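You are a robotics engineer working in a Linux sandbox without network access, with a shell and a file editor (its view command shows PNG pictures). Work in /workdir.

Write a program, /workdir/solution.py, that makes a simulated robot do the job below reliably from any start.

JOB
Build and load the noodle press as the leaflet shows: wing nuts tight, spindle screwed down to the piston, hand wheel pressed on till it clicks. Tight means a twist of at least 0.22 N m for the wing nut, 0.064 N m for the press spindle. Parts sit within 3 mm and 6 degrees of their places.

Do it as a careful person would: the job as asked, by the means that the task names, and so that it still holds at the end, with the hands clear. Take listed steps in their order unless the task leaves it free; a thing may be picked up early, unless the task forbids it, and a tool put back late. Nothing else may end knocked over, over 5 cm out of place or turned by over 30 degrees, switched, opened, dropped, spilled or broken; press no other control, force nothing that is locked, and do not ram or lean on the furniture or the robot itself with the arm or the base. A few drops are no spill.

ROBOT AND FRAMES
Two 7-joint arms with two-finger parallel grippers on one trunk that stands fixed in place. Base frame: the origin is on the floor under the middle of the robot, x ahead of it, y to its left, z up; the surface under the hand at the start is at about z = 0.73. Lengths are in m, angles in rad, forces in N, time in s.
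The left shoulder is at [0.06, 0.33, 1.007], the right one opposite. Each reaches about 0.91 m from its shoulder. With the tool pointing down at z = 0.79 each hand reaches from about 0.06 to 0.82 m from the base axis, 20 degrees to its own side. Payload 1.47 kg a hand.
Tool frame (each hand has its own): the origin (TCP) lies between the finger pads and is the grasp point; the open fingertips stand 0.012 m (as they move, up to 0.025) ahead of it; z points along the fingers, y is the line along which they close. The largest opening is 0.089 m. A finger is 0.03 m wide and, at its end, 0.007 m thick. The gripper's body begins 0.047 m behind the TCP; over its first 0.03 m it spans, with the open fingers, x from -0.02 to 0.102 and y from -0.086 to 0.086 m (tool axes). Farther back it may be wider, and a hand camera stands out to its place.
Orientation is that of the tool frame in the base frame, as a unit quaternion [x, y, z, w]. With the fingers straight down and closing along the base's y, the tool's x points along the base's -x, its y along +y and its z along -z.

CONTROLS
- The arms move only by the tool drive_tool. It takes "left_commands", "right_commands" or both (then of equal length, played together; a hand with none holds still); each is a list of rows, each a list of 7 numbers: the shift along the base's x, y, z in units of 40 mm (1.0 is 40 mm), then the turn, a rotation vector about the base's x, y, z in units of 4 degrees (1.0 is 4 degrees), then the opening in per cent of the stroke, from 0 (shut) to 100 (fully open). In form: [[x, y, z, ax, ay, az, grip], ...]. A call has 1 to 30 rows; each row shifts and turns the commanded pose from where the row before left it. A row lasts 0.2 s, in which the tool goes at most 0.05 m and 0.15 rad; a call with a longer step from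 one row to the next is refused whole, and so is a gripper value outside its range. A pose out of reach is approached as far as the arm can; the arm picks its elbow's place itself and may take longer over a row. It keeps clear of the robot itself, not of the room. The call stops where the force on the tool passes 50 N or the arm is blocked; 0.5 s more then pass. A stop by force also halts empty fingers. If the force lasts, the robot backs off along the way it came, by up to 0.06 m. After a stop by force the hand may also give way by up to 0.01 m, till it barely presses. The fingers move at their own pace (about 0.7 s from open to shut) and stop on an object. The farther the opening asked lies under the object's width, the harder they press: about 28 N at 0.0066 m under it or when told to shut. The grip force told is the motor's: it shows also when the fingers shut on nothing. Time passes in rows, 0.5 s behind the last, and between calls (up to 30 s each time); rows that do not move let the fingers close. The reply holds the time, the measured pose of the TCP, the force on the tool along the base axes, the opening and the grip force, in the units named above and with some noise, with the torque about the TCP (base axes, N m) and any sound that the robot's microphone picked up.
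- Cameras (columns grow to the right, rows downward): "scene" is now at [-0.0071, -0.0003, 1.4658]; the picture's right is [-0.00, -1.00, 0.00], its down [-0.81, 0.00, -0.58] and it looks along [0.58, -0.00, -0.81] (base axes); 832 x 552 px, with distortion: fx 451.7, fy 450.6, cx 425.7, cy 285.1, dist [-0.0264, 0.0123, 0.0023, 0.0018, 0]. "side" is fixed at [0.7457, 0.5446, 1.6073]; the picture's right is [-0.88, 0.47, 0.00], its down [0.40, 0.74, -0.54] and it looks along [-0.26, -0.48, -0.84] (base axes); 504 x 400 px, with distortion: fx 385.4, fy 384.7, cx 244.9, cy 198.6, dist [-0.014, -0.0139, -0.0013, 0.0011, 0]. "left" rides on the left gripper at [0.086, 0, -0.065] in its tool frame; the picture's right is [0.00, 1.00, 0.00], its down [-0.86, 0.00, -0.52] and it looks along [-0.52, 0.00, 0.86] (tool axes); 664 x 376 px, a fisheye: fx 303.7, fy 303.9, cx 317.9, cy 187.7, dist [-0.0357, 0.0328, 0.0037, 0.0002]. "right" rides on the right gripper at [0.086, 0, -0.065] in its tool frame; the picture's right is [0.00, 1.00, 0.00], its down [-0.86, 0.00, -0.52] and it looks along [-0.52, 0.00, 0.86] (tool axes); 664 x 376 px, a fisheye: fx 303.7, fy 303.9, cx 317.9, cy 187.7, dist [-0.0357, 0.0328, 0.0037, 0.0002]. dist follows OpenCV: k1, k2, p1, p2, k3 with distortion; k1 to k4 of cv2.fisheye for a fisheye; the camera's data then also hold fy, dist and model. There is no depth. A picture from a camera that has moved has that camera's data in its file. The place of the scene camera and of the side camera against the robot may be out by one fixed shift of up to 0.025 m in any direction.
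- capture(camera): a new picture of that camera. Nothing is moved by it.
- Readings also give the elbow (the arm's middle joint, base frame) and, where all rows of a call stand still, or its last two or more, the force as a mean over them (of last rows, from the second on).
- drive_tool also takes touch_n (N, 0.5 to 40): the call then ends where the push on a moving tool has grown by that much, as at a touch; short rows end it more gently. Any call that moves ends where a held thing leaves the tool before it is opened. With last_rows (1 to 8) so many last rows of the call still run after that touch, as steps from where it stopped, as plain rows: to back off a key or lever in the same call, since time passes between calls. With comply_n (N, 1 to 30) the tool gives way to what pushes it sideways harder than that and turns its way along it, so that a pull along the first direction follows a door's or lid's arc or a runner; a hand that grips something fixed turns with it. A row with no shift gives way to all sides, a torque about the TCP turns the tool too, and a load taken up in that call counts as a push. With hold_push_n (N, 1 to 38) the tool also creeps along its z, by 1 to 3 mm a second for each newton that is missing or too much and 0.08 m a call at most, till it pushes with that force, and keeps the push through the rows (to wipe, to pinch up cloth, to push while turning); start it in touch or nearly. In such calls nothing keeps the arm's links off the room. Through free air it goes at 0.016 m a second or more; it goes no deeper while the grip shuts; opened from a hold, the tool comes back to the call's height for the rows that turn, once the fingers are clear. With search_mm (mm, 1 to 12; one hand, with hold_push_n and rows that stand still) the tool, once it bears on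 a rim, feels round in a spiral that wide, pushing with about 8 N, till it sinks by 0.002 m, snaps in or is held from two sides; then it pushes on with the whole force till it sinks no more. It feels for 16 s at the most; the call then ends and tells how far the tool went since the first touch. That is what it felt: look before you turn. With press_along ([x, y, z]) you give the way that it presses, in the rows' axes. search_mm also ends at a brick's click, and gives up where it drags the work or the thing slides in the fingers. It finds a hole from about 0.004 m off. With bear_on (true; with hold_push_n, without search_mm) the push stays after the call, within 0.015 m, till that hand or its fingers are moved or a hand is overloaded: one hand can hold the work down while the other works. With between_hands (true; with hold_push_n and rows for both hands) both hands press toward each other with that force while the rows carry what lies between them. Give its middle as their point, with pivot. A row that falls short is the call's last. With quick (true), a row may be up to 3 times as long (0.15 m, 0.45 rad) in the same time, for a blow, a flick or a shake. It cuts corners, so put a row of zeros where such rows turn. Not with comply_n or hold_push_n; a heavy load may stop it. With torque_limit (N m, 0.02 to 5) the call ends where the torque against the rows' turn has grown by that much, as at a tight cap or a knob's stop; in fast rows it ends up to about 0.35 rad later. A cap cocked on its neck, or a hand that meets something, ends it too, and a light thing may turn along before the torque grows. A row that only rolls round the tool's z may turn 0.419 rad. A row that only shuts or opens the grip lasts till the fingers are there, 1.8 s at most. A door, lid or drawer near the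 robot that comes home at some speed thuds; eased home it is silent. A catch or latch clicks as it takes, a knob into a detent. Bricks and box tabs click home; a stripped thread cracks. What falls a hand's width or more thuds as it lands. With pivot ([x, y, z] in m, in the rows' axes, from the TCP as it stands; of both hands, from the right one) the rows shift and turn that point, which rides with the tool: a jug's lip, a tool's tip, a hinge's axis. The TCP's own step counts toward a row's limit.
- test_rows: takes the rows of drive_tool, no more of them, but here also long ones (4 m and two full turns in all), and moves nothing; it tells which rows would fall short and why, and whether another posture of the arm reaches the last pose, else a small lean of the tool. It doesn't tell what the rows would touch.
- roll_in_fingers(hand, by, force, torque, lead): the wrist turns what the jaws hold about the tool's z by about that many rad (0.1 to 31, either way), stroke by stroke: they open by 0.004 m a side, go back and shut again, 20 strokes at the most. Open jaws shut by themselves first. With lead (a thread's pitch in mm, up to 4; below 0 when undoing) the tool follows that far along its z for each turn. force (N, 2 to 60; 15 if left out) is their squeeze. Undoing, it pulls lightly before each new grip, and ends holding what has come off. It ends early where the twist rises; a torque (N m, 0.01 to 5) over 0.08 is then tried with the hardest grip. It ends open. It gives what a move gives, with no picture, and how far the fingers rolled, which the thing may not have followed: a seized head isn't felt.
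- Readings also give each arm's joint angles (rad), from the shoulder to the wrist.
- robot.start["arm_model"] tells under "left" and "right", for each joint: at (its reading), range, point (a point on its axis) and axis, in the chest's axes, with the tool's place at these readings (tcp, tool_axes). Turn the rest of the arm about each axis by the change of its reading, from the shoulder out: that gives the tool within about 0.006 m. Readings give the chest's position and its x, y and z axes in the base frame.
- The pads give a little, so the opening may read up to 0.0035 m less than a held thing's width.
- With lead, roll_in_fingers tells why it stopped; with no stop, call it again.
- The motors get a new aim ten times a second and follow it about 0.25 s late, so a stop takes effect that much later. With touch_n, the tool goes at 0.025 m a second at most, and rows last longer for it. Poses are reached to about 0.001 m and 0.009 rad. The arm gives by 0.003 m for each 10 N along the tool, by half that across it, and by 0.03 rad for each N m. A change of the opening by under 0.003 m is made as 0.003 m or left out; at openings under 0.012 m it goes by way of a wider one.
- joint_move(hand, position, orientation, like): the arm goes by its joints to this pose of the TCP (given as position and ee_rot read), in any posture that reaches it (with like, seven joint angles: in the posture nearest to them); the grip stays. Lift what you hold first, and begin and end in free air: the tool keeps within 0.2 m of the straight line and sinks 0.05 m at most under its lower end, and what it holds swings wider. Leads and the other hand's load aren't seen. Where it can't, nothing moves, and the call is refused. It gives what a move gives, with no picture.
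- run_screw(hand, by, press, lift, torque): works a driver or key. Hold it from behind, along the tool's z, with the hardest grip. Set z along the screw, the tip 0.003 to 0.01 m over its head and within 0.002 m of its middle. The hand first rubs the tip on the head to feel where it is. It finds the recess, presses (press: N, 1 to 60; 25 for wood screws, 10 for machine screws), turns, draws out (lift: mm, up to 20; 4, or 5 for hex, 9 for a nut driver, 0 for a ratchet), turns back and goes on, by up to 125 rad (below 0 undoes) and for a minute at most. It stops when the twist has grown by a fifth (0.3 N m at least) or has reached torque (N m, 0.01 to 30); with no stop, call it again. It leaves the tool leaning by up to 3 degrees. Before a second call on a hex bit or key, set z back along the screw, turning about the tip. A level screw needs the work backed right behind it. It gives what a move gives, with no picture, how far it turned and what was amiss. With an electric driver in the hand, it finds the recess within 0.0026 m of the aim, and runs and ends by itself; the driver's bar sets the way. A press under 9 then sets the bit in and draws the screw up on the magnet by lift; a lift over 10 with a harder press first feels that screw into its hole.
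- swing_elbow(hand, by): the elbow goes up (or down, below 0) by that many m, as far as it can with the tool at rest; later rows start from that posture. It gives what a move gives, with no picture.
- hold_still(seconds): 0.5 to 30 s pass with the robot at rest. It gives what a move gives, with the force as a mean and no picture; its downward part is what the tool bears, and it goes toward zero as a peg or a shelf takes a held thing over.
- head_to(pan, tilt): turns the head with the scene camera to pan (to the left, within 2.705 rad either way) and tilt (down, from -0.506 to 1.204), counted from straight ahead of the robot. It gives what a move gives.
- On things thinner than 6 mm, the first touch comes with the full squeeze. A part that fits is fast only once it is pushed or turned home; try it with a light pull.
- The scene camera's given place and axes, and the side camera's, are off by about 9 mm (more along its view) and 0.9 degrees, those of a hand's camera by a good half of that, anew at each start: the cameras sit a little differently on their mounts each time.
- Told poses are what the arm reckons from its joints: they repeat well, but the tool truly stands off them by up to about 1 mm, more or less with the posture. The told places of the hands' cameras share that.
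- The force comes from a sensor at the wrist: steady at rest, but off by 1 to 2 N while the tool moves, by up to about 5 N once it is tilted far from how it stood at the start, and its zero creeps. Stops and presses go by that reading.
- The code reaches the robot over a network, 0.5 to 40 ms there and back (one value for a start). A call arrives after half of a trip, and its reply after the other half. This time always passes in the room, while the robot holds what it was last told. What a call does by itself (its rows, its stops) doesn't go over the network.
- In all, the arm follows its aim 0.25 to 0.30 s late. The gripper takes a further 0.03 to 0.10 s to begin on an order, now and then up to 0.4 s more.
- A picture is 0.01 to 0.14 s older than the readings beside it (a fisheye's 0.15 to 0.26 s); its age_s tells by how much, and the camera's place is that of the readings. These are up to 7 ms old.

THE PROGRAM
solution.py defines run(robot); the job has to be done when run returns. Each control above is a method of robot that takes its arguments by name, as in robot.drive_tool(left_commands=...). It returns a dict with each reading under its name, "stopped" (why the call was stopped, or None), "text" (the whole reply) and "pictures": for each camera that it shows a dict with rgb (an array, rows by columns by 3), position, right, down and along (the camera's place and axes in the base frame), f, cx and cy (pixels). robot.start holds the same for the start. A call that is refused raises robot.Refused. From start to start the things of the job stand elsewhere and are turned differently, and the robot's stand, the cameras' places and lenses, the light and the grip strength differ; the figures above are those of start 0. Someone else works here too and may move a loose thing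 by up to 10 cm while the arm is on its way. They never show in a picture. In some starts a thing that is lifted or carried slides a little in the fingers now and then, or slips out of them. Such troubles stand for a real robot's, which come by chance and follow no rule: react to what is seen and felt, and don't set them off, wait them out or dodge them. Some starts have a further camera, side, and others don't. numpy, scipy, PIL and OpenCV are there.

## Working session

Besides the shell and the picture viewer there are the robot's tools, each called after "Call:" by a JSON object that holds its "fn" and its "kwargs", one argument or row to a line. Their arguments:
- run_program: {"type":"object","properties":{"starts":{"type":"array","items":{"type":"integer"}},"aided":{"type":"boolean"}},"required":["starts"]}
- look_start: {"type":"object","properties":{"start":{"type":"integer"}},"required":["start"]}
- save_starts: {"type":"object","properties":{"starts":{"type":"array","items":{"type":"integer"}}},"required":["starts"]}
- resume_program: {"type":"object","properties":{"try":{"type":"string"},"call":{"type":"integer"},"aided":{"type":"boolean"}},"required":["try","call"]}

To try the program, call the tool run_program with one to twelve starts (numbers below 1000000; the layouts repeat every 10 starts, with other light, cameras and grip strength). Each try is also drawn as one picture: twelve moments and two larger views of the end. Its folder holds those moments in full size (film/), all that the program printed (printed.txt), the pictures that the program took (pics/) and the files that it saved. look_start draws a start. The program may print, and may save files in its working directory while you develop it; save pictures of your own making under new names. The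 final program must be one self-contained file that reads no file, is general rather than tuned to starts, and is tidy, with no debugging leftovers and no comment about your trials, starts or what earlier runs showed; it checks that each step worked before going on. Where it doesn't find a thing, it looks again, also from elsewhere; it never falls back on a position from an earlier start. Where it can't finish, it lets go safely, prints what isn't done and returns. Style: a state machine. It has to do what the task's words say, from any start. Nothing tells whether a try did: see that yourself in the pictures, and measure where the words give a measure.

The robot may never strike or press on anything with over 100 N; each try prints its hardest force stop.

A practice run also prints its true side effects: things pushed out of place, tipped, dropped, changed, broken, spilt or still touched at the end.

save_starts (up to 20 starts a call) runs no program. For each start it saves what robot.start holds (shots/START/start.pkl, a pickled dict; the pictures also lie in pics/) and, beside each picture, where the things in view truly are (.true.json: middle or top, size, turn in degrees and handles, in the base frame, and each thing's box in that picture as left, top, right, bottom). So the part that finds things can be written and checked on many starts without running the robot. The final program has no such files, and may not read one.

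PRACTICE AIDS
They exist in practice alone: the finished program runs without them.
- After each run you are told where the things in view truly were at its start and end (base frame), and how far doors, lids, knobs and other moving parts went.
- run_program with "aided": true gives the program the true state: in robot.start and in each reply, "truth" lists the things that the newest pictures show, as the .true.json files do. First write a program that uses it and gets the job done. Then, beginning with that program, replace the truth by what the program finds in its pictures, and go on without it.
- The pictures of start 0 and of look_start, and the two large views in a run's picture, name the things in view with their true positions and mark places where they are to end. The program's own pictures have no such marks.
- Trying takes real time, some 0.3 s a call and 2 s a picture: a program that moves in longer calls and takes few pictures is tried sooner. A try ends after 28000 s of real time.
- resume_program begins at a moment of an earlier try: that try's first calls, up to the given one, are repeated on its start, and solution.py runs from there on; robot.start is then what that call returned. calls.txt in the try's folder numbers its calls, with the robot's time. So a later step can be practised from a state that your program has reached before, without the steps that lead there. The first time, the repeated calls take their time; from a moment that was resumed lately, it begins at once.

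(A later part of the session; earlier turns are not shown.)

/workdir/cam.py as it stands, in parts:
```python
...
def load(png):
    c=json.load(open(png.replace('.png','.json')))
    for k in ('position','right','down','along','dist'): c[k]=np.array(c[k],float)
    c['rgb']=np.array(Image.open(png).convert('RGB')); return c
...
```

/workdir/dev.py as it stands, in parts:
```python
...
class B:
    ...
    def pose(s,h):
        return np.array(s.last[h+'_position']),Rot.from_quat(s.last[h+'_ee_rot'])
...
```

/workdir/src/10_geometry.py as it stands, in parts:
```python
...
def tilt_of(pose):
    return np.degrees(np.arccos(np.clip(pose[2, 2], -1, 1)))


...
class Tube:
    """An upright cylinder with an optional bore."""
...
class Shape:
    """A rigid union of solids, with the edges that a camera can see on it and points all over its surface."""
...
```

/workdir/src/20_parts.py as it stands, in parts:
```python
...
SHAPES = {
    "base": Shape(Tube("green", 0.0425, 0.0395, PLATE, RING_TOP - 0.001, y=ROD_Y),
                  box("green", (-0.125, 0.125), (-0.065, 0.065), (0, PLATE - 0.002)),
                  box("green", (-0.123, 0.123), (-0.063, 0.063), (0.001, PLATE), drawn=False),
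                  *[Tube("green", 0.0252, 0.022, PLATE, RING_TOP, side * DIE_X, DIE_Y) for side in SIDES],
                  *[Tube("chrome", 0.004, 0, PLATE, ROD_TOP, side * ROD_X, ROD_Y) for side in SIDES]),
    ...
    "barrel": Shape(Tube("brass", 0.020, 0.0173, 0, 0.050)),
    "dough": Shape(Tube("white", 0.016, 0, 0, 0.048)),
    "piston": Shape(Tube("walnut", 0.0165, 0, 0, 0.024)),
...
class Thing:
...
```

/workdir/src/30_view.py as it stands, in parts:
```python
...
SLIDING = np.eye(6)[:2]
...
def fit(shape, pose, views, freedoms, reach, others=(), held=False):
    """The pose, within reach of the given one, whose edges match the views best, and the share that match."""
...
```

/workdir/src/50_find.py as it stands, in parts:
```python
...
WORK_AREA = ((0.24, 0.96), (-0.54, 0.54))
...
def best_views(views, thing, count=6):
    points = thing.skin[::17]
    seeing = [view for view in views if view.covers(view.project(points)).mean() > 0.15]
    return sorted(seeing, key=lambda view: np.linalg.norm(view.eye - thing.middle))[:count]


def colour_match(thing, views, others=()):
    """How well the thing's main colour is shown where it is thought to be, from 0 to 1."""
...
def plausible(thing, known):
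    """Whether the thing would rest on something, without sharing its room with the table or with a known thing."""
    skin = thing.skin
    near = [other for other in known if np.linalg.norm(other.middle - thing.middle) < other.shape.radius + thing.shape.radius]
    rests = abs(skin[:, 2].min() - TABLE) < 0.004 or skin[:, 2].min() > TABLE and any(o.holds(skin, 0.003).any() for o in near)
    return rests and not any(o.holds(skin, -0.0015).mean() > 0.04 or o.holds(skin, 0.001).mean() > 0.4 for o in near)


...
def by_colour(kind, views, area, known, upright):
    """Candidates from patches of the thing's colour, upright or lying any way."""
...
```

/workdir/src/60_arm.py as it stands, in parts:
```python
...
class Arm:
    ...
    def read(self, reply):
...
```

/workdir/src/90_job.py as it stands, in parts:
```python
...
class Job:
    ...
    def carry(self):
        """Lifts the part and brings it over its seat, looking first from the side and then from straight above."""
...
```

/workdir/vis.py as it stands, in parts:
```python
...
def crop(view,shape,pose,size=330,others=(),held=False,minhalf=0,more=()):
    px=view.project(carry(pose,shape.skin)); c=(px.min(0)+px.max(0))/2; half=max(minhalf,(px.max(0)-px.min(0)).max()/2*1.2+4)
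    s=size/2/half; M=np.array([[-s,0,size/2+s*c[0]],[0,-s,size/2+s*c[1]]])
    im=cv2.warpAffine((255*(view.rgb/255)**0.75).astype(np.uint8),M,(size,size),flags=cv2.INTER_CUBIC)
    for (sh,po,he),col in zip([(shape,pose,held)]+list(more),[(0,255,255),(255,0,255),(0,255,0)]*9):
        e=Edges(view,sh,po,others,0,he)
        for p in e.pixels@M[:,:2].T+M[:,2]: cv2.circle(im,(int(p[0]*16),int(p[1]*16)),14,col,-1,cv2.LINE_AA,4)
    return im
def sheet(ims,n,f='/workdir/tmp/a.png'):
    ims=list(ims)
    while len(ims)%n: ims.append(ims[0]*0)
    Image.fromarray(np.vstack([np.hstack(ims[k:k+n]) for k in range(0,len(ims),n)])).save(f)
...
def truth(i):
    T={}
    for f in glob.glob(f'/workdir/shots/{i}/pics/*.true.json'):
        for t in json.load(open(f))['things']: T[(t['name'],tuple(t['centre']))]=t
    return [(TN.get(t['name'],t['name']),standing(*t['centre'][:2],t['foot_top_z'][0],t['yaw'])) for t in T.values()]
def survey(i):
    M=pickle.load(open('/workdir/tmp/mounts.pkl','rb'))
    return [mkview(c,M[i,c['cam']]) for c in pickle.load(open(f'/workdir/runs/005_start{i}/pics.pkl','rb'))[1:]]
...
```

```bash
cd /workdir && cat devtail.py build.sh t6.py vis.py ov.py
```

```text
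# ================= DEV
import pickle, time, traceback, os
np.set_printoptions(precision=2, suppress=True, linewidth=200)
cv2.setNumThreads(1)
import ctypes
    for _f in ('scipy_openblas_set_num_threads64_', 'scipy_openblas_set_num_threads', 'openblas_set_num_threads'):
        if hasattr(ctypes.CDLL(_l), _f): getattr(ctypes.CDLL(_l), _f)(1)
LOG = open('log.txt', 'w', buffering=1)
def log(*a): print(*a, file=LOG)
class Proxy:
    def __init__(s, r, n=0): s.r = r; s.n = n; s.start = r.start; s.Refused = r.Refused; s.t = 0
    def __getattr__(s, name):
        if name.startswith('__'): raise AttributeError(name)
        f = getattr(s.r, name)
        def call(**k):
            s.n += 1
            try: r = f(**k)
            except s.Refused as e: log(f'  #{s.n} {name} REFUSED', e); raise
            h = k.get('hand') or ('left' if 'left_commands' in k else 'right')
            if name == 'capture': log(f'  #{s.n} capture')
            elif name == 'test_rows': log(f'  #{s.n} test', r['text'][:300].replace('\n', ' '))
            else:
                s.t = r['time']
                extra = [l for l in r['text'].split('\n') if not l.startswith(('left_', 'right_', 'time', 'chest', 'head', 'stopped')) and 'joints allow' not in l]
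                o = {a: b for a, b in k.items() if not a.endswith('commands')}
                log(f"  #{s.n} t{r['time']:.0f} {'' if name == 'drive_tool' else name} {h[0]} n{len(k.get(h + '_commands', []))} {o or ''}", r[h + '_position'], 'F', r.get(h + '_mean force', r[h + '_contact_force']), 'T', r[h + '_torque'], 'w', r[h + '_width'], r[h + '_finger_force'], 'q7', r[h + '_joint angles'][6], (r['stopped'] or '')[:70], *extra)
            return r
        return call
LOOKS = []
_look = Arm.look
def look(self):
    v = _look(self); v.n = self.robot.n
    LOOKS.append(dict(n=v.n, arm=self.name, tool=v.tool, opening=v.opening, mount=self.mount, state=getattr(JOB, 'now', ''), kind=JOB.plan and JOB.plan.thing.kind, held=None if JOB.held is None else JOB.held.copy(), things=[(t.kind, t.pose.copy()) for t in JOB.things]))
    return v
Arm.look = look
_fitted = fitted
def fitted(thing, views, known, reach, freedoms=None):
    r = _fitted(thing, views, known, reach, freedoms)
    if JOB.now not in ('survey', 'search'): log(f'    fit {thing.kind} {r.score:.2f} d', (r.pose[:3, 3] - thing.pose[:3, 3]) * 1e3, 'rot', Rotation.from_matrix(r.pose[:3, :3] @ thing.pose[:3, :3].T).as_rotvec(degrees=True), 'at', r.pose[:3, 3].round(4).tolist())
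    return r
def desc(arm, t):
    p = arm.posture(t); return f"sw{np.degrees(np.linalg.norm(p[3:6])):.0f} r{np.degrees(p[6]):.0f} s{arm.stretch(t):.3f}"
def snapshot(job):
    return dict(things=[(t.kind, t.pose) for t in job.things], clutter=job.clutter, done=job.done, placed=[job.things.index(t) for t in job.placed], mounts=[a.mount for a in job.arms], aims=[a.aim for a in job.arms], openings=[a.opening for a in job.arms], n=job.robot.n)
def restore(job, d):
    job.things = [Thing(k, p) for k, p in d['things']]; job.clutter = d['clutter']; job.done = d['done']
    for s, i in zip(job.steps, d['placed']): s.thing = job.things[i]
    for a, m, aim, o in zip(job.arms, d['mounts'], d['aims'], d['openings']): a.mount, a.aim, a.opening = m, aim, o
    job.robot.n = d['n']
SNAPS = []
def wrap(name):
    f = getattr(Job, name)
    def g(self):
        self.now = name; t0 = time.process_time(); n0 = self.robot.n
        if name == 'choose':
            SNAPS.append(snapshot(self)); save()
            if self.done >= STOP: return self.finish
        log(f'{name} [{self.done}] {self.step.kind if self.done < len(self.steps) else ""} #{self.robot.n}')
        try: r = f(self)
        except Trouble as e: log('  TROUBLE', e); raise
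        if name == 'choose' and self.plan and self.done < len(self.steps):
            p = self.plan; G = p.grasp.pose; tip = carry(G, (0, 0, fingertip(p.grasp.width)))
            log(f"  PLAN {p.thing.kind} direct {self.direct} {p.arm.name} cost {p.cost:.1f} ({p.grasp.cost:.1f} {p.take.cost:.1f} {p.leave.cost:.1f}) w {p.grasp.width} lean {np.degrees(np.arctan2(-G[0,2],-G[2,2])):.0f} tip {(tip*1e3).round()} drop {p.leave.drop} | {desc(p.arm,p.take.part@G)} | {desc(p.arm,p.leave.part@G)} cpu {time.process_time()-t0:.1f}")
        if name == 'align':
            m, sc, h = self.measured; log(f'    inhand {self.plan.thing.kind} {sc:.2f} d', (m[:3, 3] - h[:3, 3]) * 1e3, 'rot', Rotation.from_matrix(m[:3, :3] @ h[:3, :3].T).as_rotvec(degrees=True), 'seat', self.plan.leave.part[:3, 3].round(4).tolist())
        if name == 'insert': log(f'    height {self.plan.thing.kind} {self.height*1e3:.1f} drop {self.plan.leave.drop*1e3} off', ((self.plan.arm.pose @ self.held - self.plan.leave.part)[:2, 3] * 1e3), 'calls', self.robot.n - n0)
        if name in ('survey', 'search'): log('  found', [(t.kind, round(t.score, 2), 'MISSING' if t.missing else '', t.middle.round(3).tolist()) for t in self.things], f'cpu {time.process_time()-t0:.1f}')
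        return r
    g.__name__ = name
    setattr(Job, name, g)
for _n in STATES:
    if hasattr(Job, _n): wrap(_n)
def save(): pickle.dump(dict(snaps=SNAPS, looks=LOOKS), open('dev.pkl', 'wb'))
def which(robot):
    import glob
    P = {int(f.split('/')[-2]): pickle.load(open(f, 'rb'))['pictures']['scene']['position'] for f in glob.glob('/workdir/shots/*/start.pkl')}
    return min(P, key=lambda k: np.abs(np.subtract(P[k], robot.start['pictures']['scene']['position'])).sum())
def run(robot):
    log(os.getcwd())
    global JOB
    JOB = job = Job(Proxy(robot)); job.now = ''
    try:
        state = None
        if RESUME:
            ds = [d for f in RESUME for d in pickle.load(open(f'/workdir/runs/{f}/dev.pkl', 'rb'))['snaps']]
            d = min(ds, key=lambda d: sum(np.abs(a.pose - aim).sum() for a, aim in zip(job.arms, d['aims'])))
            restore(job, d); state = job.choose
        EXPERIMENT(job) if EXPERIMENT else job.run(state)
    except Exception:
        traceback.print_exc(file=LOG); print(traceback.format_exc()[-600:])
    save(); print('done', job.done, 't', job.robot.t, 'cpu', round(time.process_time()), 'MB', __import__('resource').getrusage(0).ru_maxrss // 1024)
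#!/bin/bash
# build.sh final  |  build.sh "python settings" [experiment.py]
cd /workdir
if [ "$1" = final ]; then cat src/*.py > solution.py; else
{ cat src/*.py; echo; echo "STOP=99; RESUME=None; EXPERIMENT=None; STATES='survey choose approach take carry align insert release check recover search give_up finish screw tighten press inspect'.split()"; echo "$1"; cat devtail.py; [ -n "$2" ] && cat "$2"; } > solution.py; fi
python3 -c "import ast;ast.parse(open('solution.py').read())"
from vis import *
np.set_printoptions(precision=2,suppress=True)
KINDS={'base':1,'stand':1,'yoke':1,'bridge':1,'bowl':1,'sieve':1,'brass die':1,'copper die':1,'black die':1,'wheel':1,'seal':1,'barrel':1,'long pillar':2,'short pillar':2,'piston':1,'dough':1,'wing nut':2,'spindle':1}
W={}
for i in map(int,sys.argv[2:]):
    V=survey(i); T=truth(i); t=time.time(); K=[find_leaflet(V)]; C=Chart(V,WORK_AREA); out=[]
    for k,n in KINDS.items():
        F=find(k,n,C,K); K+=F
        if len(F)<n: out.append(f'MISSING {k}')
        for f in F:
            tr=[gap(q,f.pose) for n,q in T if n==k]
            out.append(f'{k[:6]} {f.score:.2f}'+(' WRONG' if tr and min(tr)>0.004 else ''))
    cl=find_clutter(V,K); W[i]=([(f.kind,f.pose) for f in K],cl)
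    print(i,*out,'tilt',round(tilt_of(K[-1].pose)),len(cl),round(time.time()-t),flush=True)
pickle.dump(W,open(f'tmp/worlds{sys.argv[1]}.pkl','wb'))
import glob,pickle,json,time,sys
from PIL import Image
exec(''.join(open(f).read() for f in sorted(glob.glob('/workdir/src/*.py'))))
def mkview(c,mount=np.eye(4)):
    h=c['cam']; r=c['read']
    return View(c,frame(r[h+'_position'],Rotation.from_quat(r[h+'_ee_rot']).as_matrix()),r[h+'_width'],mount)
def crop(view,shape,pose,size=330,others=(),held=False,minhalf=0,more=()):
    px=view.project(carry(pose,shape.skin)); c=(px.min(0)+px.max(0))/2; half=max(minhalf,(px.max(0)-px.min(0)).max()/2*1.2+4)
    s=size/2/half; M=np.array([[-s,0,size/2+s*c[0]],[0,-s,size/2+s*c[1]]])
    im=cv2.warpAffine((255*(view.rgb/255)**0.75).astype(np.uint8),M,(size,size),flags=cv2.INTER_CUBIC)
    for (sh,po,he),col in zip([(shape,pose,held)]+list(more),[(0,255,255),(255,0,255),(0,255,0)]*9):
        e=Edges(view,sh,po,others,0,he)
        for p in e.pixels@M[:,:2].T+M[:,2]: cv2.circle(im,(int(p[0]*16),int(p[1]*16)),14,col,-1,cv2.LINE_AA,4)
    return im
def sheet(ims,n,f='/workdir/tmp/a.png'):
    ims=list(ims)
    while len(ims)%n: ims.append(ims[0]*0)
    Image.fromarray(np.vstack([np.hstack(ims[k:k+n]) for k in range(0,len(ims),n)])).save(f)
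def label(im,t):
    cv2.putText(im,t,(3,14),cv2.FONT_HERSHEY_SIMPLEX,0.45,(255,255,255),3); cv2.putText(im,t,(3,14),cv2.FONT_HERSHEY_SIMPLEX,0.45,(200,0,0),1); return im
TN={'noodle press base':'base','noodle bowl':'bowl','bamboo sieve':'sieve','ring yoke':'yoke','press bridge':'bridge','red seal':'seal','brass barrel':'barrel','rice dough':'dough','wooden piston':'piston'}
def truth(i):
    T={}
    for f in glob.glob(f'/workdir/shots/{i}/pics/*.true.json'):
        for t in json.load(open(f))['things']: T[(t['name'],tuple(t['centre']))]=t
    return [(TN.get(t['name'],t['name']),standing(*t['centre'][:2],t['foot_top_z'][0],t['yaw'])) for t in T.values()]
def survey(i):
    M=pickle.load(open('/workdir/tmp/mounts.pkl','rb'))
    return [mkview(c,M[i,c['cam']]) for c in pickle.load(open(f'/workdir/runs/005_start{i}/pics.pkl','rb'))[1:]]
def looks(run):
    d=pickle.load(open(f'/workdir/runs/{run}/dev.pkl','rb')); out={}
    fs=[f for f in sorted(glob.glob(f'/workdir/runs/{run}/pics/*.json'),key=lambda f:int(f.split('/')[-1].split('_')[0])) if 'true' not in f and f.endswith(('left.json','right.json'))]
    js=[json.load(open(f)) for f in fs]; P=np.array([j['position'] for j in js]); at=0
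    for L in d['looks']:
        k=at+int(np.argmax(np.linalg.norm(P[at:]-carry(L['tool'],(0.086,0,-0.065)),axis=1)<0.0006)); at=k+1
        L['file']=fs[k]; L['pic']=js[k]; out[L['n']]=L
    return out
def lview(L):
    p=dict(L['pic']); p['rgb']=np.array(Image.open(L['file'][:-4]+'png').convert('RGB'))
    return View(p,L['tool'],L['opening'],L['mount'])
def lthings(L): return [Thing(k,p) for k,p in L['things']]
def overlay(L,kinds=None,scale=1):
    v=lview(L); im=cv2.resize((255*(v.rgb/255)**0.8).astype(np.uint8),None,fx=scale,fy=scale,interpolation=cv2.INTER_CUBIC); T=lthings(L)
    items=[(t.shape,t.pose,False) for t in T if (kinds is None or t.kind in kinds) and t.kind!='leaflet']
    if L['held'] is not None: items.append((SHAPES[L['kind']],L['tool']@L['held'],True))
    for sh,po,he in items:
        e=Edges(v,sh,po,[(s,p) for s,p,_ in items if p is not po],0,he)
        for p in (e.pixels+0.5)*scale-0.5: cv2.circle(im,(int(p[0]*16),int(p[1]*16)),10,(255,0,255) if he else (0,255,255),-1,cv2.LINE_AA,4)
    return label(np.ascontiguousarray(im[::-1,::-1]),f"#{L['n']} {L['state']} {L['kind']}")
# ov.py run n1 n2 ... : overlays ; no n -> list
exec(open('/workdir/vis.py').read())
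run=sys.argv[1]; Ls=looks(run)
if len(sys.argv)==2: print([(n,L['state'],L['kind']) for n,L in Ls.items() if L['state']!='survey'])
else:
    ns=[int(a) for a in sys.argv[2:] if a.isdigit()]; raw='raw' in sys.argv
    sheet([overlay(Ls[n],[] if raw else None,2 if len(ns)==1 else 1) for n in ns],2 if len(ns)>1 else 1)
```

```bash
cd /workdir && export OMP_NUM_THREADS=1 OPENBLAS_NUM_THREADS=1 && cat > t11.py <<'E'
from vis import *
np.set_printoptions(precision=3,suppress=True)
i=int(sys.argv[1]); W=pickle.load(open('tmp/worldsA.pkl','rb')); W.update(pickle.load(open('tmp/worldsB.pkl','rb')))
V=survey(i); K=[Thing(k,p) for k,p in W[i][0] if k not in('dough','wing nut','spindle')]
print([p[:3,3] for n,p in truth(i) if n=='dough'])
ims=[]
for rep in range(2):
  F=by_colour('dough',V,WORK_AREA,K,True)
  for f in F: print(f.pose[:3,3],round(f.score,2),plausible(f,K),round(colour_match(f,best_views(V,f),K),2))
for f in sorted(F,key=lambda f:-f.score)[:3]:
    vs=best_views(V,f); ims+=[crop(v,f.shape,f.pose,260,minhalf=40) for v in (vs*6)[:6]]
sheet(ims,6)
E
python3 t11.py 3
```

```text
[array([0.568, 0.441, 0.73 ])]
[0.567 0.437 0.73 ] 0.47 True 0.99
[ 0.555 -0.434  0.73 ] 0.0 True 0.0
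[ 0.563 -0.537  0.73 ] 0.0 True 0.0
[0.666 0.564 0.73 ] 0.13 True 0.91
[ 0.693 -0.012  0.73 ] 0.2 True 0.41
[ 0.676 -0.006  0.73 ] 0.18 True 0.55
[0.567 0.437 0.73 ] 0.47 True 0.99
[ 0.567 -0.434  0.73 ] 0.0 True 0.0
[ 0.563 -0.524  0.73 ] 0.0 True 0.0
[0.666 0.564 0.73 ] 0.13 True 0.9
[ 0.693 -0.012  0.73 ] 0.2 True 0.41
[0.647 0.004 0.73 ] 0.02 True 0.01
```

View /workdir/tmp/a.png

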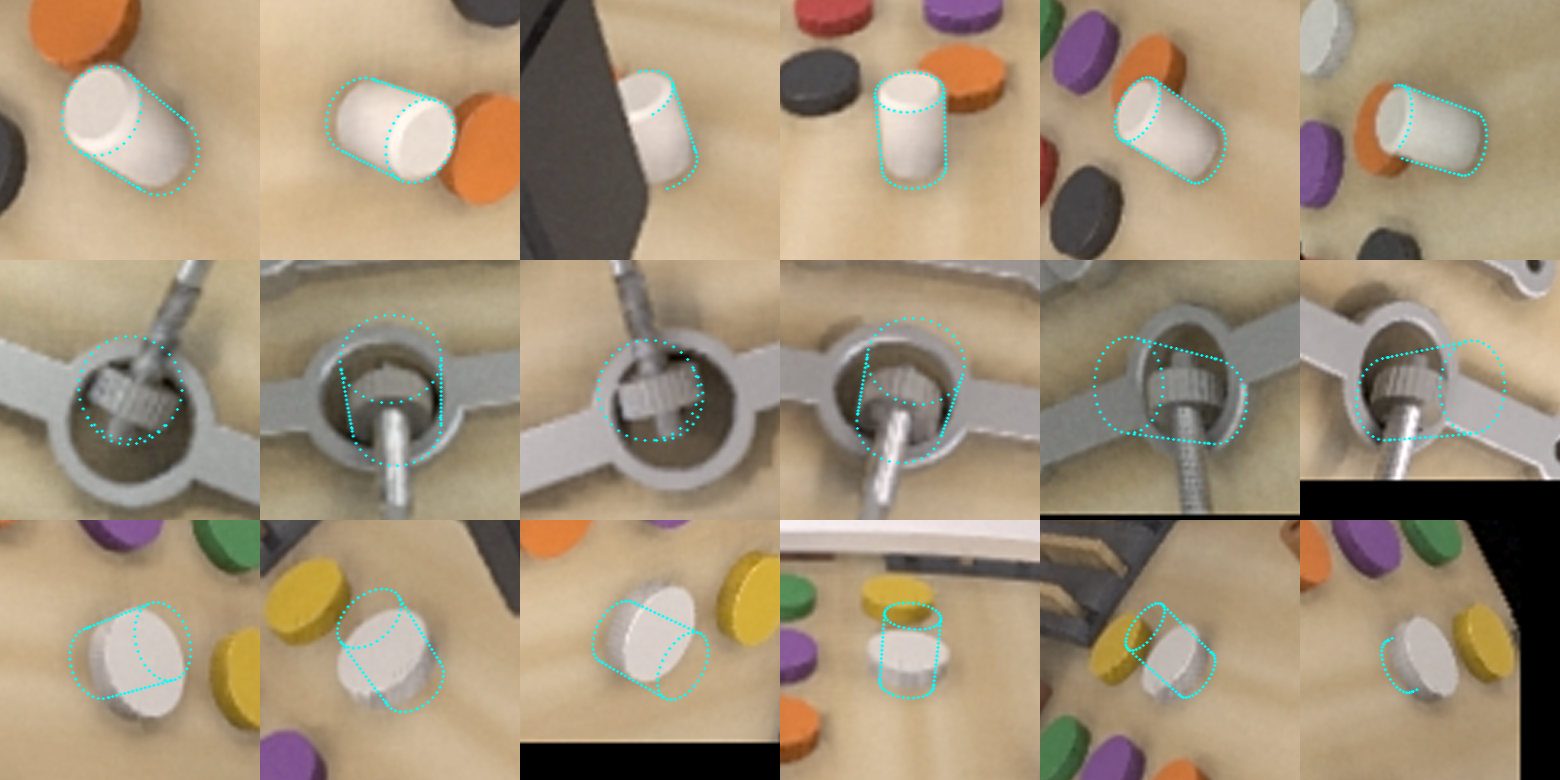

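```bash
cd /workdir && export OMP_NUM_THREADS=1 OPENBLAS_NUM_THREADS=1 && cat > t12.py <<'E'
from vis import *
np.set_printoptions(precision=1,suppress=True)
M={'plain':SHAPES['dough']}
for c,h in ((0.002,0.002),(0.003,0.003),(0.003,0.002),(0.004,0.003)):
    M[f'c{c} {h}']=Shape(Tube("white",0.016,0,h,0.048-h),Tube("white",0.016-c,0,0.04,0.048))
R={k:[] for k in M}
for i in range(10):
    V=survey(i); p=[p for n,p in truth(i) if n=='dough']
    if not p: continue
    p=p[0]; vs=best_views(V,Thing('dough',p))
    for k,s in M.items():
        q,sc=fit(s,p,vs,SLIDING,0.005); R[k].append((*(q-p)[:2,3]*1e3,sc*10))
for k in M: print(k,*[np.array(r) for r in R[k]], np.mean(R[k],0)[2])
E
python3 t12.py; grep -h -A12 '"rice dough"' shots/3/pics/*.true.json | head -60
```

```text
plain [-1.9  1.   3.9] [0.7 0.1 3.9] [ 0.1 -1.3  3.7] [-1.2 -3.9  4.8] [0.6 1.1 3.6] [-1.1  0.1  4.1] [-0.  -0.   4.4] [-1.5 -1.5  3.9] [-0.  -0.2  4. ] [-1.  -1.   3.6] 3.9799008741654562
c0.002 0.002 [-0.   0.9  4.8] [ 0.1 -0.3  4.9] [-0.2 -1.3  5. ] [-0.5 -0.9  5.5] [0.3 1.1 4.8] [-1.1 -0.1  5.1] [-0.  -0.1  5.1] [-1.3 -1.2  5.3] [-0.5 -0.4  4.7] [-1.  -1.1  4.5] 4.9606356370982185
c0.003 0.003 [0.4 0.9 5.2] [ 0.3 -0.1  5.3] [ 0.1 -0.8  5.5] [-0.4 -0.7  5.9] [0.7 1.3 5.3] [-0.7  0.1  5.3] [0.2 0.2 5.3] [-0.8 -0.8  5.6] [-0.1  0.2  4.9] [-0.8 -0.8  4.9] 5.32040251030965
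c0.003 0.002 [0.2 0.9 5. ] [ 0.3 -0.1  5. ] [ 0.1 -0.9  5.2] [-0.4 -0.8  5.6] [0.7 1.3 5. ] [-0.8  0.1  5.1] [0.2 0.2 5.1] [-0.9 -0.8  5.4] [-0.1  0.2  4.7] [-0.8 -0.7  4.6] 5.066751067690695
c0.004 0.003 [0.6 0.9 5.1] [ 0.4 -0.   4.9] [ 0.2 -0.8  5.3] [-0.4 -0.7  5.7] [0.9 1.4 5.1] [-0.6  0.2  5. ] [0.2 0.3 5. ] [-0.7 -0.7  5.3] [0.1 0.3 4.5] [-0.7 -0.6  4.5] 5.038900321146264
{"time_s": 0.0, "things": [{"name": "noodle press base", "centre": [0.461, 0.093, 0.818], "size": [0.25, 0.13, 0.176], "yaw": 10.0, "tilt": 0, "foot_top_z": [0.73, 0.906], "box": [161, 15, 311, 289]}, {"name": "noodle bowl", "centre": [0.414, 0.28, 0.744], "size": [0.09, 0.088, 0.029], "yaw": 59.0, "tilt": 0, "foot_top_z": [0.73, 0.759], "box": [359, 55, 439, 136]}, {"name": "bamboo sieve", "centre": [0.536, 0.267, 0.749], "size": [0.059, 0.059, 0.038], "yaw": -99.0, "tilt": 0, "foot_top_z": [0.73, 0.768], "box": [353, 158, 402, 212]}, {"name": "short pillar", "centre": [0.744, 0.477, 0.755], "size": [0.025, 0.024, 0.05], "yaw": 32.0, "tilt": 0, "foot_top_z": [0.73, 0.78]}, {"name": "long pillar", "centre": [0.83, 0.326, 0.765], "size": [0.025, 0.024, 0.07], "yaw": 124.0, "tilt": 0, "foot_top_z": [0.73, 0.8], "box": [376, 303, 399, 340]}, {"name": "short pillar", "centre": [0.599, 0.312, 0.755], "size": [0.025, 0.024, 0.05], "yaw": 179.0, "tilt": 0, "foot_top_z": [0.73, 0.78], "box": [390, 209, 416, 243]}, {"name": "long pillar", "centre": [0.78, 0.364, 0.765], "size": [0.025, 0.024, 0.07], "yaw": -146.0, "tilt": 0, "foot_top_z": [0.73, 0.8], "box": [398, 285, 425, 324]}, {"name": "ring yoke", "centre": [0.7, -0.008, 0.736], "size": [0.22, 0.059, 0.012], "yaw": -90.0, "tilt": 0, "foot_top_z": [0.73, 0.742], "box": [147, 246, 265, 274]}, {"name": "press bridge", "centre": [0.768, 0.03, 0.74], "size":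 [0.22, 0.032, 0.02], "yaw": -90.0, "tilt": 0, "foot_top_z": [0.73, 0.75], "box": [215, 280, 290, 302]}, {"name": "brass die", "centre": [0.59, -0.067, 0.742], "size": [0.052, 0.052, 0.024], "yaw": 89.0, "tilt": 0, "foot_top_z": [0.73, 0.754], "box": [136, 196, 168, 229]}, {"name": "copper die", "centre": [0.294, -0.195, 0.742], "size": [0.052, 0.052, 0.024], "yaw": -22.0, "tilt": 0, "foot_top_z": [0.73, 0.754], "box": [23, 3, 71, 61]}, {"name": "black die", "centre": [0.501, -0.066, 0.742], "size": [0.052, 0.052, 0.024], "yaw": 150.0, "tilt": 0, "foot_top_z": [0.73, 0.754], "box": [120, 142, 156, 180]}, {"name": "red seal", "centre": [0.718, -0.22, 0.756], "size": [0.04, 0.04, 0.004], "yaw": -87.0, "tilt": 0, "foot_top_z": [0.754, 0.758], "box": [98, 256, 117, 275]}, {"name": "brass barrel", "centre": [0.651, 0.238, 0.755], "size": [0.04, 0.04, 0.05], "yaw": 66.0, "tilt": 0, "foot_top_z": [0.73, 0.78], "box": [335, 232, 365, 273]}, {"name": "rice dough", "centre": [0.568, 0.441, 0.754], "size": [0.032, 0.032, 0.048], "yaw": 123.0, "tilt": 0, "foot_top_z": [0.73, 0.778], "box": [469, 190, 498, 223]}, {"name": "wooden piston", "centre": [0.656, 0.338, 0.742], "size": [0.033, 0.033, 0.024], "yaw": 168.0, "tilt": 0, "foot_top_z": [0.73, 0.754], "box": [398, 237, 422, 260]}]}
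--
{"time_s": 0.0, "things": [{"name": "noodle press base", "centre": [0.461, 0.093, 0.818], "size": [0.25, 0.13, 0.176], "yaw": 10.0, "tilt": 0, "foot_top_z": [0.73, 0.906], "box": [429, 16, 597, 264]}, {"name": "noodle bowl", "centre": [0.414, 0.28, 0.744], "size": [0.09, 0.088, 0.029], "yaw": 59.0, "tilt": 0, "foot_top_z": [0.73, 0.759], "box": [556, 74, 610, 142]}, {"name": "bamboo sieve", "centre": [0.536, 0.267, 0.749], "size": [0.059, 0.059, 0.038], "yaw": -99.0, "tilt": 0, "foot_top_z": [0.73, 0.768], "box": [539, 154, 576, 196]}, {"name": "short pillar", "centre": [0.744, 0.477, 0.755], "size": [0.025, 0.024, 0.05], "yaw": 32.0, "tilt": 0, "foot_top_z": [0.73, 0.78], "box": [570, 244, 593, 270]}, {"name": "long pillar", "centre": [0.83, 0.326, 0.765], "size": [0.025, 0.024, 0.07], "yaw": 124.0, "tilt": 0, "foot_top_z": [0.73, 0.8], "box": [509, 276, 539, 313]}, {"name": "short pillar", "centre": [0.599, 0.312, 0.755], "size": [0.025, 0.024, 0.05], "yaw": 179.0, "tilt": 0, "foot_top_z": [0.73, 0.78], "box": [550, 195, 575, 222]}, {"name": "long pillar", "centre": [0.78, 0.364, 0.765], "size": [0.025, 0.024, 0.07], "yaw": -146.0, "tilt": 0, "foot_top_z": [0.73, 0.8], "box": [530, 259, 561, 295]}, {"name": "ring yoke", "centre": [0.7, -0.008, 0.736], "size": [0.22, 0.059, 0.012], "yaw": -90.0, "tilt": 0, "foot_top_z": [0.73, 0.742], "box": [332, 235, 456, 268]}, {"name": "press bridge", "centre": [0.768, 0.03, 0.74], "size": [0.22, 0.032, 0.02], "yaw": -90.0, "tilt": 0, "foot_top_z": [0.73, 0.75], "box": [352, 269, 426, 291]}, {"name": "brass die", "centre": [0.59, -0.067, 0.742], "size": [0.052, 0.052, 0.024], "yaw": 89.0, "tilt": 0, "foot_top_z": [0.73, 0.754], "box": [353, 184, 390, 220]}, {"name": "copper die", "centre": [0.294, -0.195, 0.742], "size": [0.052,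 0.052, 0.024], "yaw": -22.0, "tilt": 0, "foot_top_z": [0.73, 0.754], "box": [249, -46, 301, 1]}, {"name": "black die", "centre": [0.501, -0.066, 0.742], "size": [0.052, 0.052, 0.024], "yaw": 150.0, "tilt": 0, "foot_top_z": [0.73, 0.754], "box": [359, 124, 400, 165]}, {"name": "red seal", "centre": [0.718, -0.22, 0.756], "size": [0.04, 0.04, 0.004], "yaw": -87.0, "tilt": 0, "foot_top_z": [0.754, 0.758], "box": [259, 259, 284, 277]}, {"name": "brass barrel", "centre": [0.651, 0.238, 0.755], "size": [0.04, 0.04, 0.05], "yaw": 66.0, "tilt": 0, "foot_top_z": [0.73, 0.78], "box": [510, 214, 542, 250]}, {"name": "rice dough", "centre": [0.568, 0.441, 0.754], "size": [0.032, 0.032, 0.048], "yaw": 123.0, "tilt": 0, "foot_top_z": [0.73, 0.778], "box": [594, 181, 618, 206]}, {"name": "wooden piston", "centre": [0.656, 0.338, 0.742], "size": [0.033, 0.033, 0.024], "yaw": 168.0, "tilt": 0, "foot_top_z": [0.73, 0.754], "box": [547, 216, 566, 238]}]}
--
{"time_s": 0.0, "things": [{"name": "noodle press base", "centre": [0.461, 0.093, 0.818], "size": [0.25, 0.13, 0.176], "yaw": 10.0, "tilt": 0, "foot_top_z": [0.73, 0.906], "box": [383, 203, 450, 350]}, {"name": "noodle bowl", "centre": [0.414, 0.28, 0.744], "size": [0.09, 0.088, 0.029], "yaw": 59.0, "tilt": 0, "foot_top_z": [0.73, 0.759], "box": [298, 281, 343, 322]}, {"name": "bamboo sieve", "centre": [0.536, 0.267, 0.749], "size": [0.059, 0.059, 0.038], "yaw": -99.0, "tilt": 0, "foot_top_z": [0.73, 0.768], "box": [327, 241, 356, 272]}, {"name": "short pillar", "centre": [0.744, 0.477, 0.755], "size": [0.025, 0.024, 0.05], "yaw": 32.0, "tilt": 0, "foot_top_z": [0.73, 0.78], "box": [272, 176, 288, 196]}, {"name": "long pillar", "centre": [0.83, 0.326, 0.765], "size": [0.025, 0.024, 0.07], "yaw": 124.0, "tilt": 0, "foot_top_z": [0.73, 0.8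]}, {"name": "short pillar", "centre": [0.599, 0.312, 0.755], "size": [0.025, 0.024, 0.05], "yaw": 179.0, "tilt": 0, "foot_top_z": [0.73, 0.78], "box": [321, 222, 336, 243]}, {"name": "long pillar", "centre": [0.78, 0.364, 0.765], "size": [0.025, 0.024, 0.07], "yaw": -146.0, "tilt": 0, "foot_top_z": [0.73, 0.8]}, {"name": "ring yoke", "centre": [0.7, -0.008, 0.736], "size": [0.22, 0.059, 0.012], "yaw": -90.0, "tilt": 0, "foot_top_z": [0.73, 0.742], "box": [423, 207, 514, 228]}, {"name": "press bridge", "centre": [0.768, 0.03, 0.74], "size": [0.22, 0.032, 0.02], "yaw": -90.0, "tilt": 0, "foot_top_z": [0.73, 0.75], "box": [411, 189, 499, 205]}, {"name": "brass die", "centre": [0.59, -0.067, 0.742], "size": [0.052, 0.052, 0.024], "yaw": 89.0, "tilt": 0, "foot_top_z": [0.73, 0.754], "box": [481, 240, 505, 262]}, {"name": "copper die", "centre": [0.294, -0.195, 0.742], "size": [0.052, 0.052, 0.024], "yaw": -22.0, "tilt": 0, "foot_top_z": [0.73, 0.754], "box": [545, 366, 576, 396]}, {"name": "black die", "centre": [0.501, -0.066, 0.742], "size": [0.052, 0.052, 0.024], "yaw": 150.0, "tilt": 0, "foot_top_z": [0.73, 0.754], "box": [478, 271, 504, 294]}, {"name": "red seal", "centre": [0.718, -0.22, 0.756], "size": [0.04, 0.04, 0.004], "yaw": -87.0, "tilt": 0, "foot_top_z": [0.754, 0.758], "box": [550, 206, 567, 219]}, {"name": "brass barrel", "centre": [0.651, 0.238, 0.755], "size": [0.04, 0.04, 0.05], "yaw": 66.0, "tilt": 0, "foot_top_z": [0.73, 0.78], "box": [354, 206, 374, 232]}, {"name": "rice dough", "centre": [0.568, 0.441, 0.754], "size": [0.032, 0.032, 0.048], "yaw": 123.0, "tilt": 0, "foot_top_z": [0.73, 0.778], "box": [261, 228, 280, 250]}, {"name": "wooden piston", "centre": [0.656, 0.338, 0.742], "size": [0.033, 0.033, 0.024], "yaw": 168.0, "tilt": 0, "foot_top_z": [0.73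, 0.754], "box": [329, 213, 333, 223]}]}
--
{"time_s": 0.0, "things": [{"name": "noodle press base", "centre": [0.461, 0.093, 0.818], "size": [0.25, 0.13, 0.176], "yaw": 10.0, "tilt": 0, "foot_top_z": [0.73, 0.906], "box": [153, 102, 265, 199]}, {"name": "noodle bowl", "centre": [0.414, 0.28, 0.744], "size": [0.09, 0.088, 0.029], "yaw": 59.0, "tilt": 0, "foot_top_z": [0.73, 0.759], "box": [212, 85, 247, 116]}, {"name": "bamboo sieve", "centre": [0.536, 0.267, 0.749], "size": [0.059, 0.059, 0.038], "yaw": -99.0, "tilt": 0, "foot_top_z": [0.73, 0.768], "box": [257, 108, 280, 135]}, {"name": "short pillar", "centre": [0.744, 0.477, 0.755], "size": [0.025, 0.024, 0.05], "yaw": 32.0, "tilt": 0, "foot_top_z": [0.73, 0.78], "box": [367, 86, 381, 105]}, {"name": "long pillar", "centre": [0.83, 0.326, 0.765], "size": [0.025, 0.024, 0.07], "yaw": 124.0, "tilt": 0, "foot_top_z": [0.73, 0.8], "box": [377, 133, 396, 158]}, {"name": "short pillar", "centre": [0.599, 0.312, 0.755], "size": [0.025, 0.024, 0.05], "yaw": 179.0, "tilt": 0, "foot_top_z": [0.73, 0.78], "box": [293, 107, 305, 127]}, {"name": "long pillar", "centre": [0.78, 0.364, 0.765], "size": [0.025, 0.024, 0.07], "yaw": -146.0, "tilt": 0, "foot_top_z": [0.73, 0.8], "box": [364, 115, 381, 140]}, {"name": "ring yoke", "centre": [0.7, -0.008, 0.736], "size": [0.22, 0.059, 0.012], "yaw": -90.0, "tilt": 0, "foot_top_z": [0.73, 0.742], "box": [252, 199, 303, 281]}, {"name": "press bridge", "centre": [0.768, 0.03, 0.74], "size": [0.22, 0.032, 0.02], "yaw": -90.0, "tilt": 0, "foot_top_z": [0.73, 0.75], "box": [288, 198, 336, 281]}, {"name": "brass die", "centre": [0.59, -0.067, 0.742], "size": [0.052, 0.052, 0.024], "yaw": 89.0, "tilt": 0, "foot_top_z": [0.73, 0.754], "box": [211, 224, 234, 248]}, {"name": "copper die", "centre":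 [0.294, -0.195, 0.742], "size": [0.052, 0.052, 0.024], "yaw": -22.0, "tilt": 0, "foot_top_z": [0.73, 0.754], "box": [69, 213, 94, 236]}, {"name": "black die", "centre": [0.501, -0.066, 0.742], "size": [0.052, 0.052, 0.024], "yaw": 150.0, "tilt": 0, "foot_top_z": [0.73, 0.754], "box": [177, 207, 200, 230]}, {"name": "red seal", "centre": [0.718, -0.22, 0.756], "size": [0.04, 0.04, 0.004], "yaw": -87.0, "tilt": 0, "foot_top_z": [0.754, 0.758], "box": [230, 314, 250, 335]}, {"name": "brass barrel", "centre": [0.651, 0.238, 0.755], "size": [0.04, 0.04, 0.05], "yaw": 66.0, "tilt": 0, "foot_top_z": [0.73, 0.78], "box": [295, 133, 314, 158]}, {"name": "rice dough", "centre": [0.568, 0.441, 0.754], "size": [0.032, 0.032, 0.048], "yaw": 123.0, "tilt": 0, "foot_top_z": [0.73, 0.778], "box": [300, 70, 315, 91]}, {"name": "wooden piston", "centre": [0.656, 0.338, 0.742], "size": [0.033, 0.033, 0.024], "yaw": 168.0, "tilt": 0, "foot_top_z": [0.73, 0.754], "box": [315, 114, 329, 129]}]}
```

```bash
cd /workdir && export OMP_NUM_THREADS=1 OPENBLAS_NUM_THREADS=1 && python3 - <<'E'
import re
s=open('src/20_parts.py').read()
s=s.replace('''"dough": Shape(Tube("white", 0.016, 0, 0, 0.048)),''','''"dough": Shape(Tube("white", 0.016, 0, 0.003, 0.045), Tube("white", 0.013, 0, 0, 0.048)),''')
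open('src/20_parts.py','w').write(s)
E
cat > t11.py <<'E'
from vis import *
np.set_printoptions(precision=3,suppress=True)
W=pickle.load(open('tmp/worldsA.pkl','rb')); W.update(pickle.load(open('tmp/worldsB.pkl','rb')))
ims=[]
for i in map(int,sys.argv[1:]):
  V=survey(i); K=[Thing(k,p) for k,p in W[i][0] if k not in('spindle',)]
  F=by_colour('spindle',V,WORK_AREA,K,False)
  print(i,[(round(f.score,2),round(tilt_of(f.pose)),int(plausible(f,K))) for f in F])
  f=max(F,key=lambda f:f.score); print(carry(f.pose,(0,0,0.058)), f.pose[:3,2])
  vs=best_views(V,f); ims+=[crop(v,f.shape,f.pose,260,minhalf=40) for v in (vs*6)[:6]]
sheet(ims,6)
E
python3 t11.py 1 2 3
```

```text
1 [(0.14, 133, 1), (0.17, 162, 0), (0.3, 50, 1), (0.34, 97, 1), (0.12, 133, 0), (0.1, 175, 1), (0.25, 47, 0), (0.25, 67, 0), (0.33, 97, 1), (0.31, 104, 1), (0.29, 111, 1), (0.21, 149, 1), (0.19, 46, 0), (0.25, 61, 1), (0.32, 96, 0), (0.33, 100, 1), (0.21, 119, 0), (0.21, 144, 0), (0.23, 42, 0), (0.23, 72, 0), (0.33, 97, 1), (0.31, 100, 0), (0.28, 111, 1), (0.22, 144, 1), (0.22, 49, 0), (0.25, 61, 1), (0.33, 96, 0), (0.33, 100, 1), (0.26, 116, 1), (0.19, 138, 0)]
[ 0.697 -0.047  0.747] [-0.565  0.815 -0.128]
2 [(0.12, 135, 1), (0.26, 50, 1), (0.2, 80, 1), (0.29, 81, 1), (0.1, 168, 0), (0.14, 72, 0), (0.2, 41, 0), (0.22, 55, 0), (0.29, 81, 1), (0.29, 83, 1), (0.15, 117, 0), (0.14, 135, 1), (0.2, 50, 0), (0.23, 54, 0), (0.29, 81, 1), (0.29, 83, 1), (0.15, 101, 0), (0.12, 121, 0), (0.13, 39, 0), (0.22, 57, 0), (0.29, 81, 1), (0.3, 88, 1), (0.14, 118, 1), (0.13, 127, 1), (0.1, 48, 1), (0.11, 54, 1), (0.18, 80, 1), (0.3, 87, 1), (0.12, 112, 0), (0.09, 125, 0)]
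[ 0.652 -0.285  0.744] [-0.24  -0.969  0.051]
3 [(0.16, 5, 0), (0.27, 54, 1), (0.27, 54, 0), (0.3, 92, 0), (0.15, 130, 0), (0.11, 144, 1), (0.13, 6, 0), (0.23, 25, 0), (0.3, 45, 0), (0.23, 68, 0), (0.2, 81, 0), (0.22, 95, 0), (0.16, 16, 0), (0.14, 29, 0), (0.29, 44, 0), (0.23, 68, 0), (0.0, 88, 0), (0.0, 100, 0), (0.12, 6, 0), (0.21, 28, 0), (0.3, 44, 0), (0.24, 65, 0), (0.2, 81, 0), (0.17, 101, 0), (0.17, 4, 0), (0.14, 29, 0), (0.29, 44, 0), (0.22, 67, 0), (0.0, 88, 0), (0.0, 107, 0)]
[ 0.556 -0.448  0.759] [-0.108  0.691  0.714]
```

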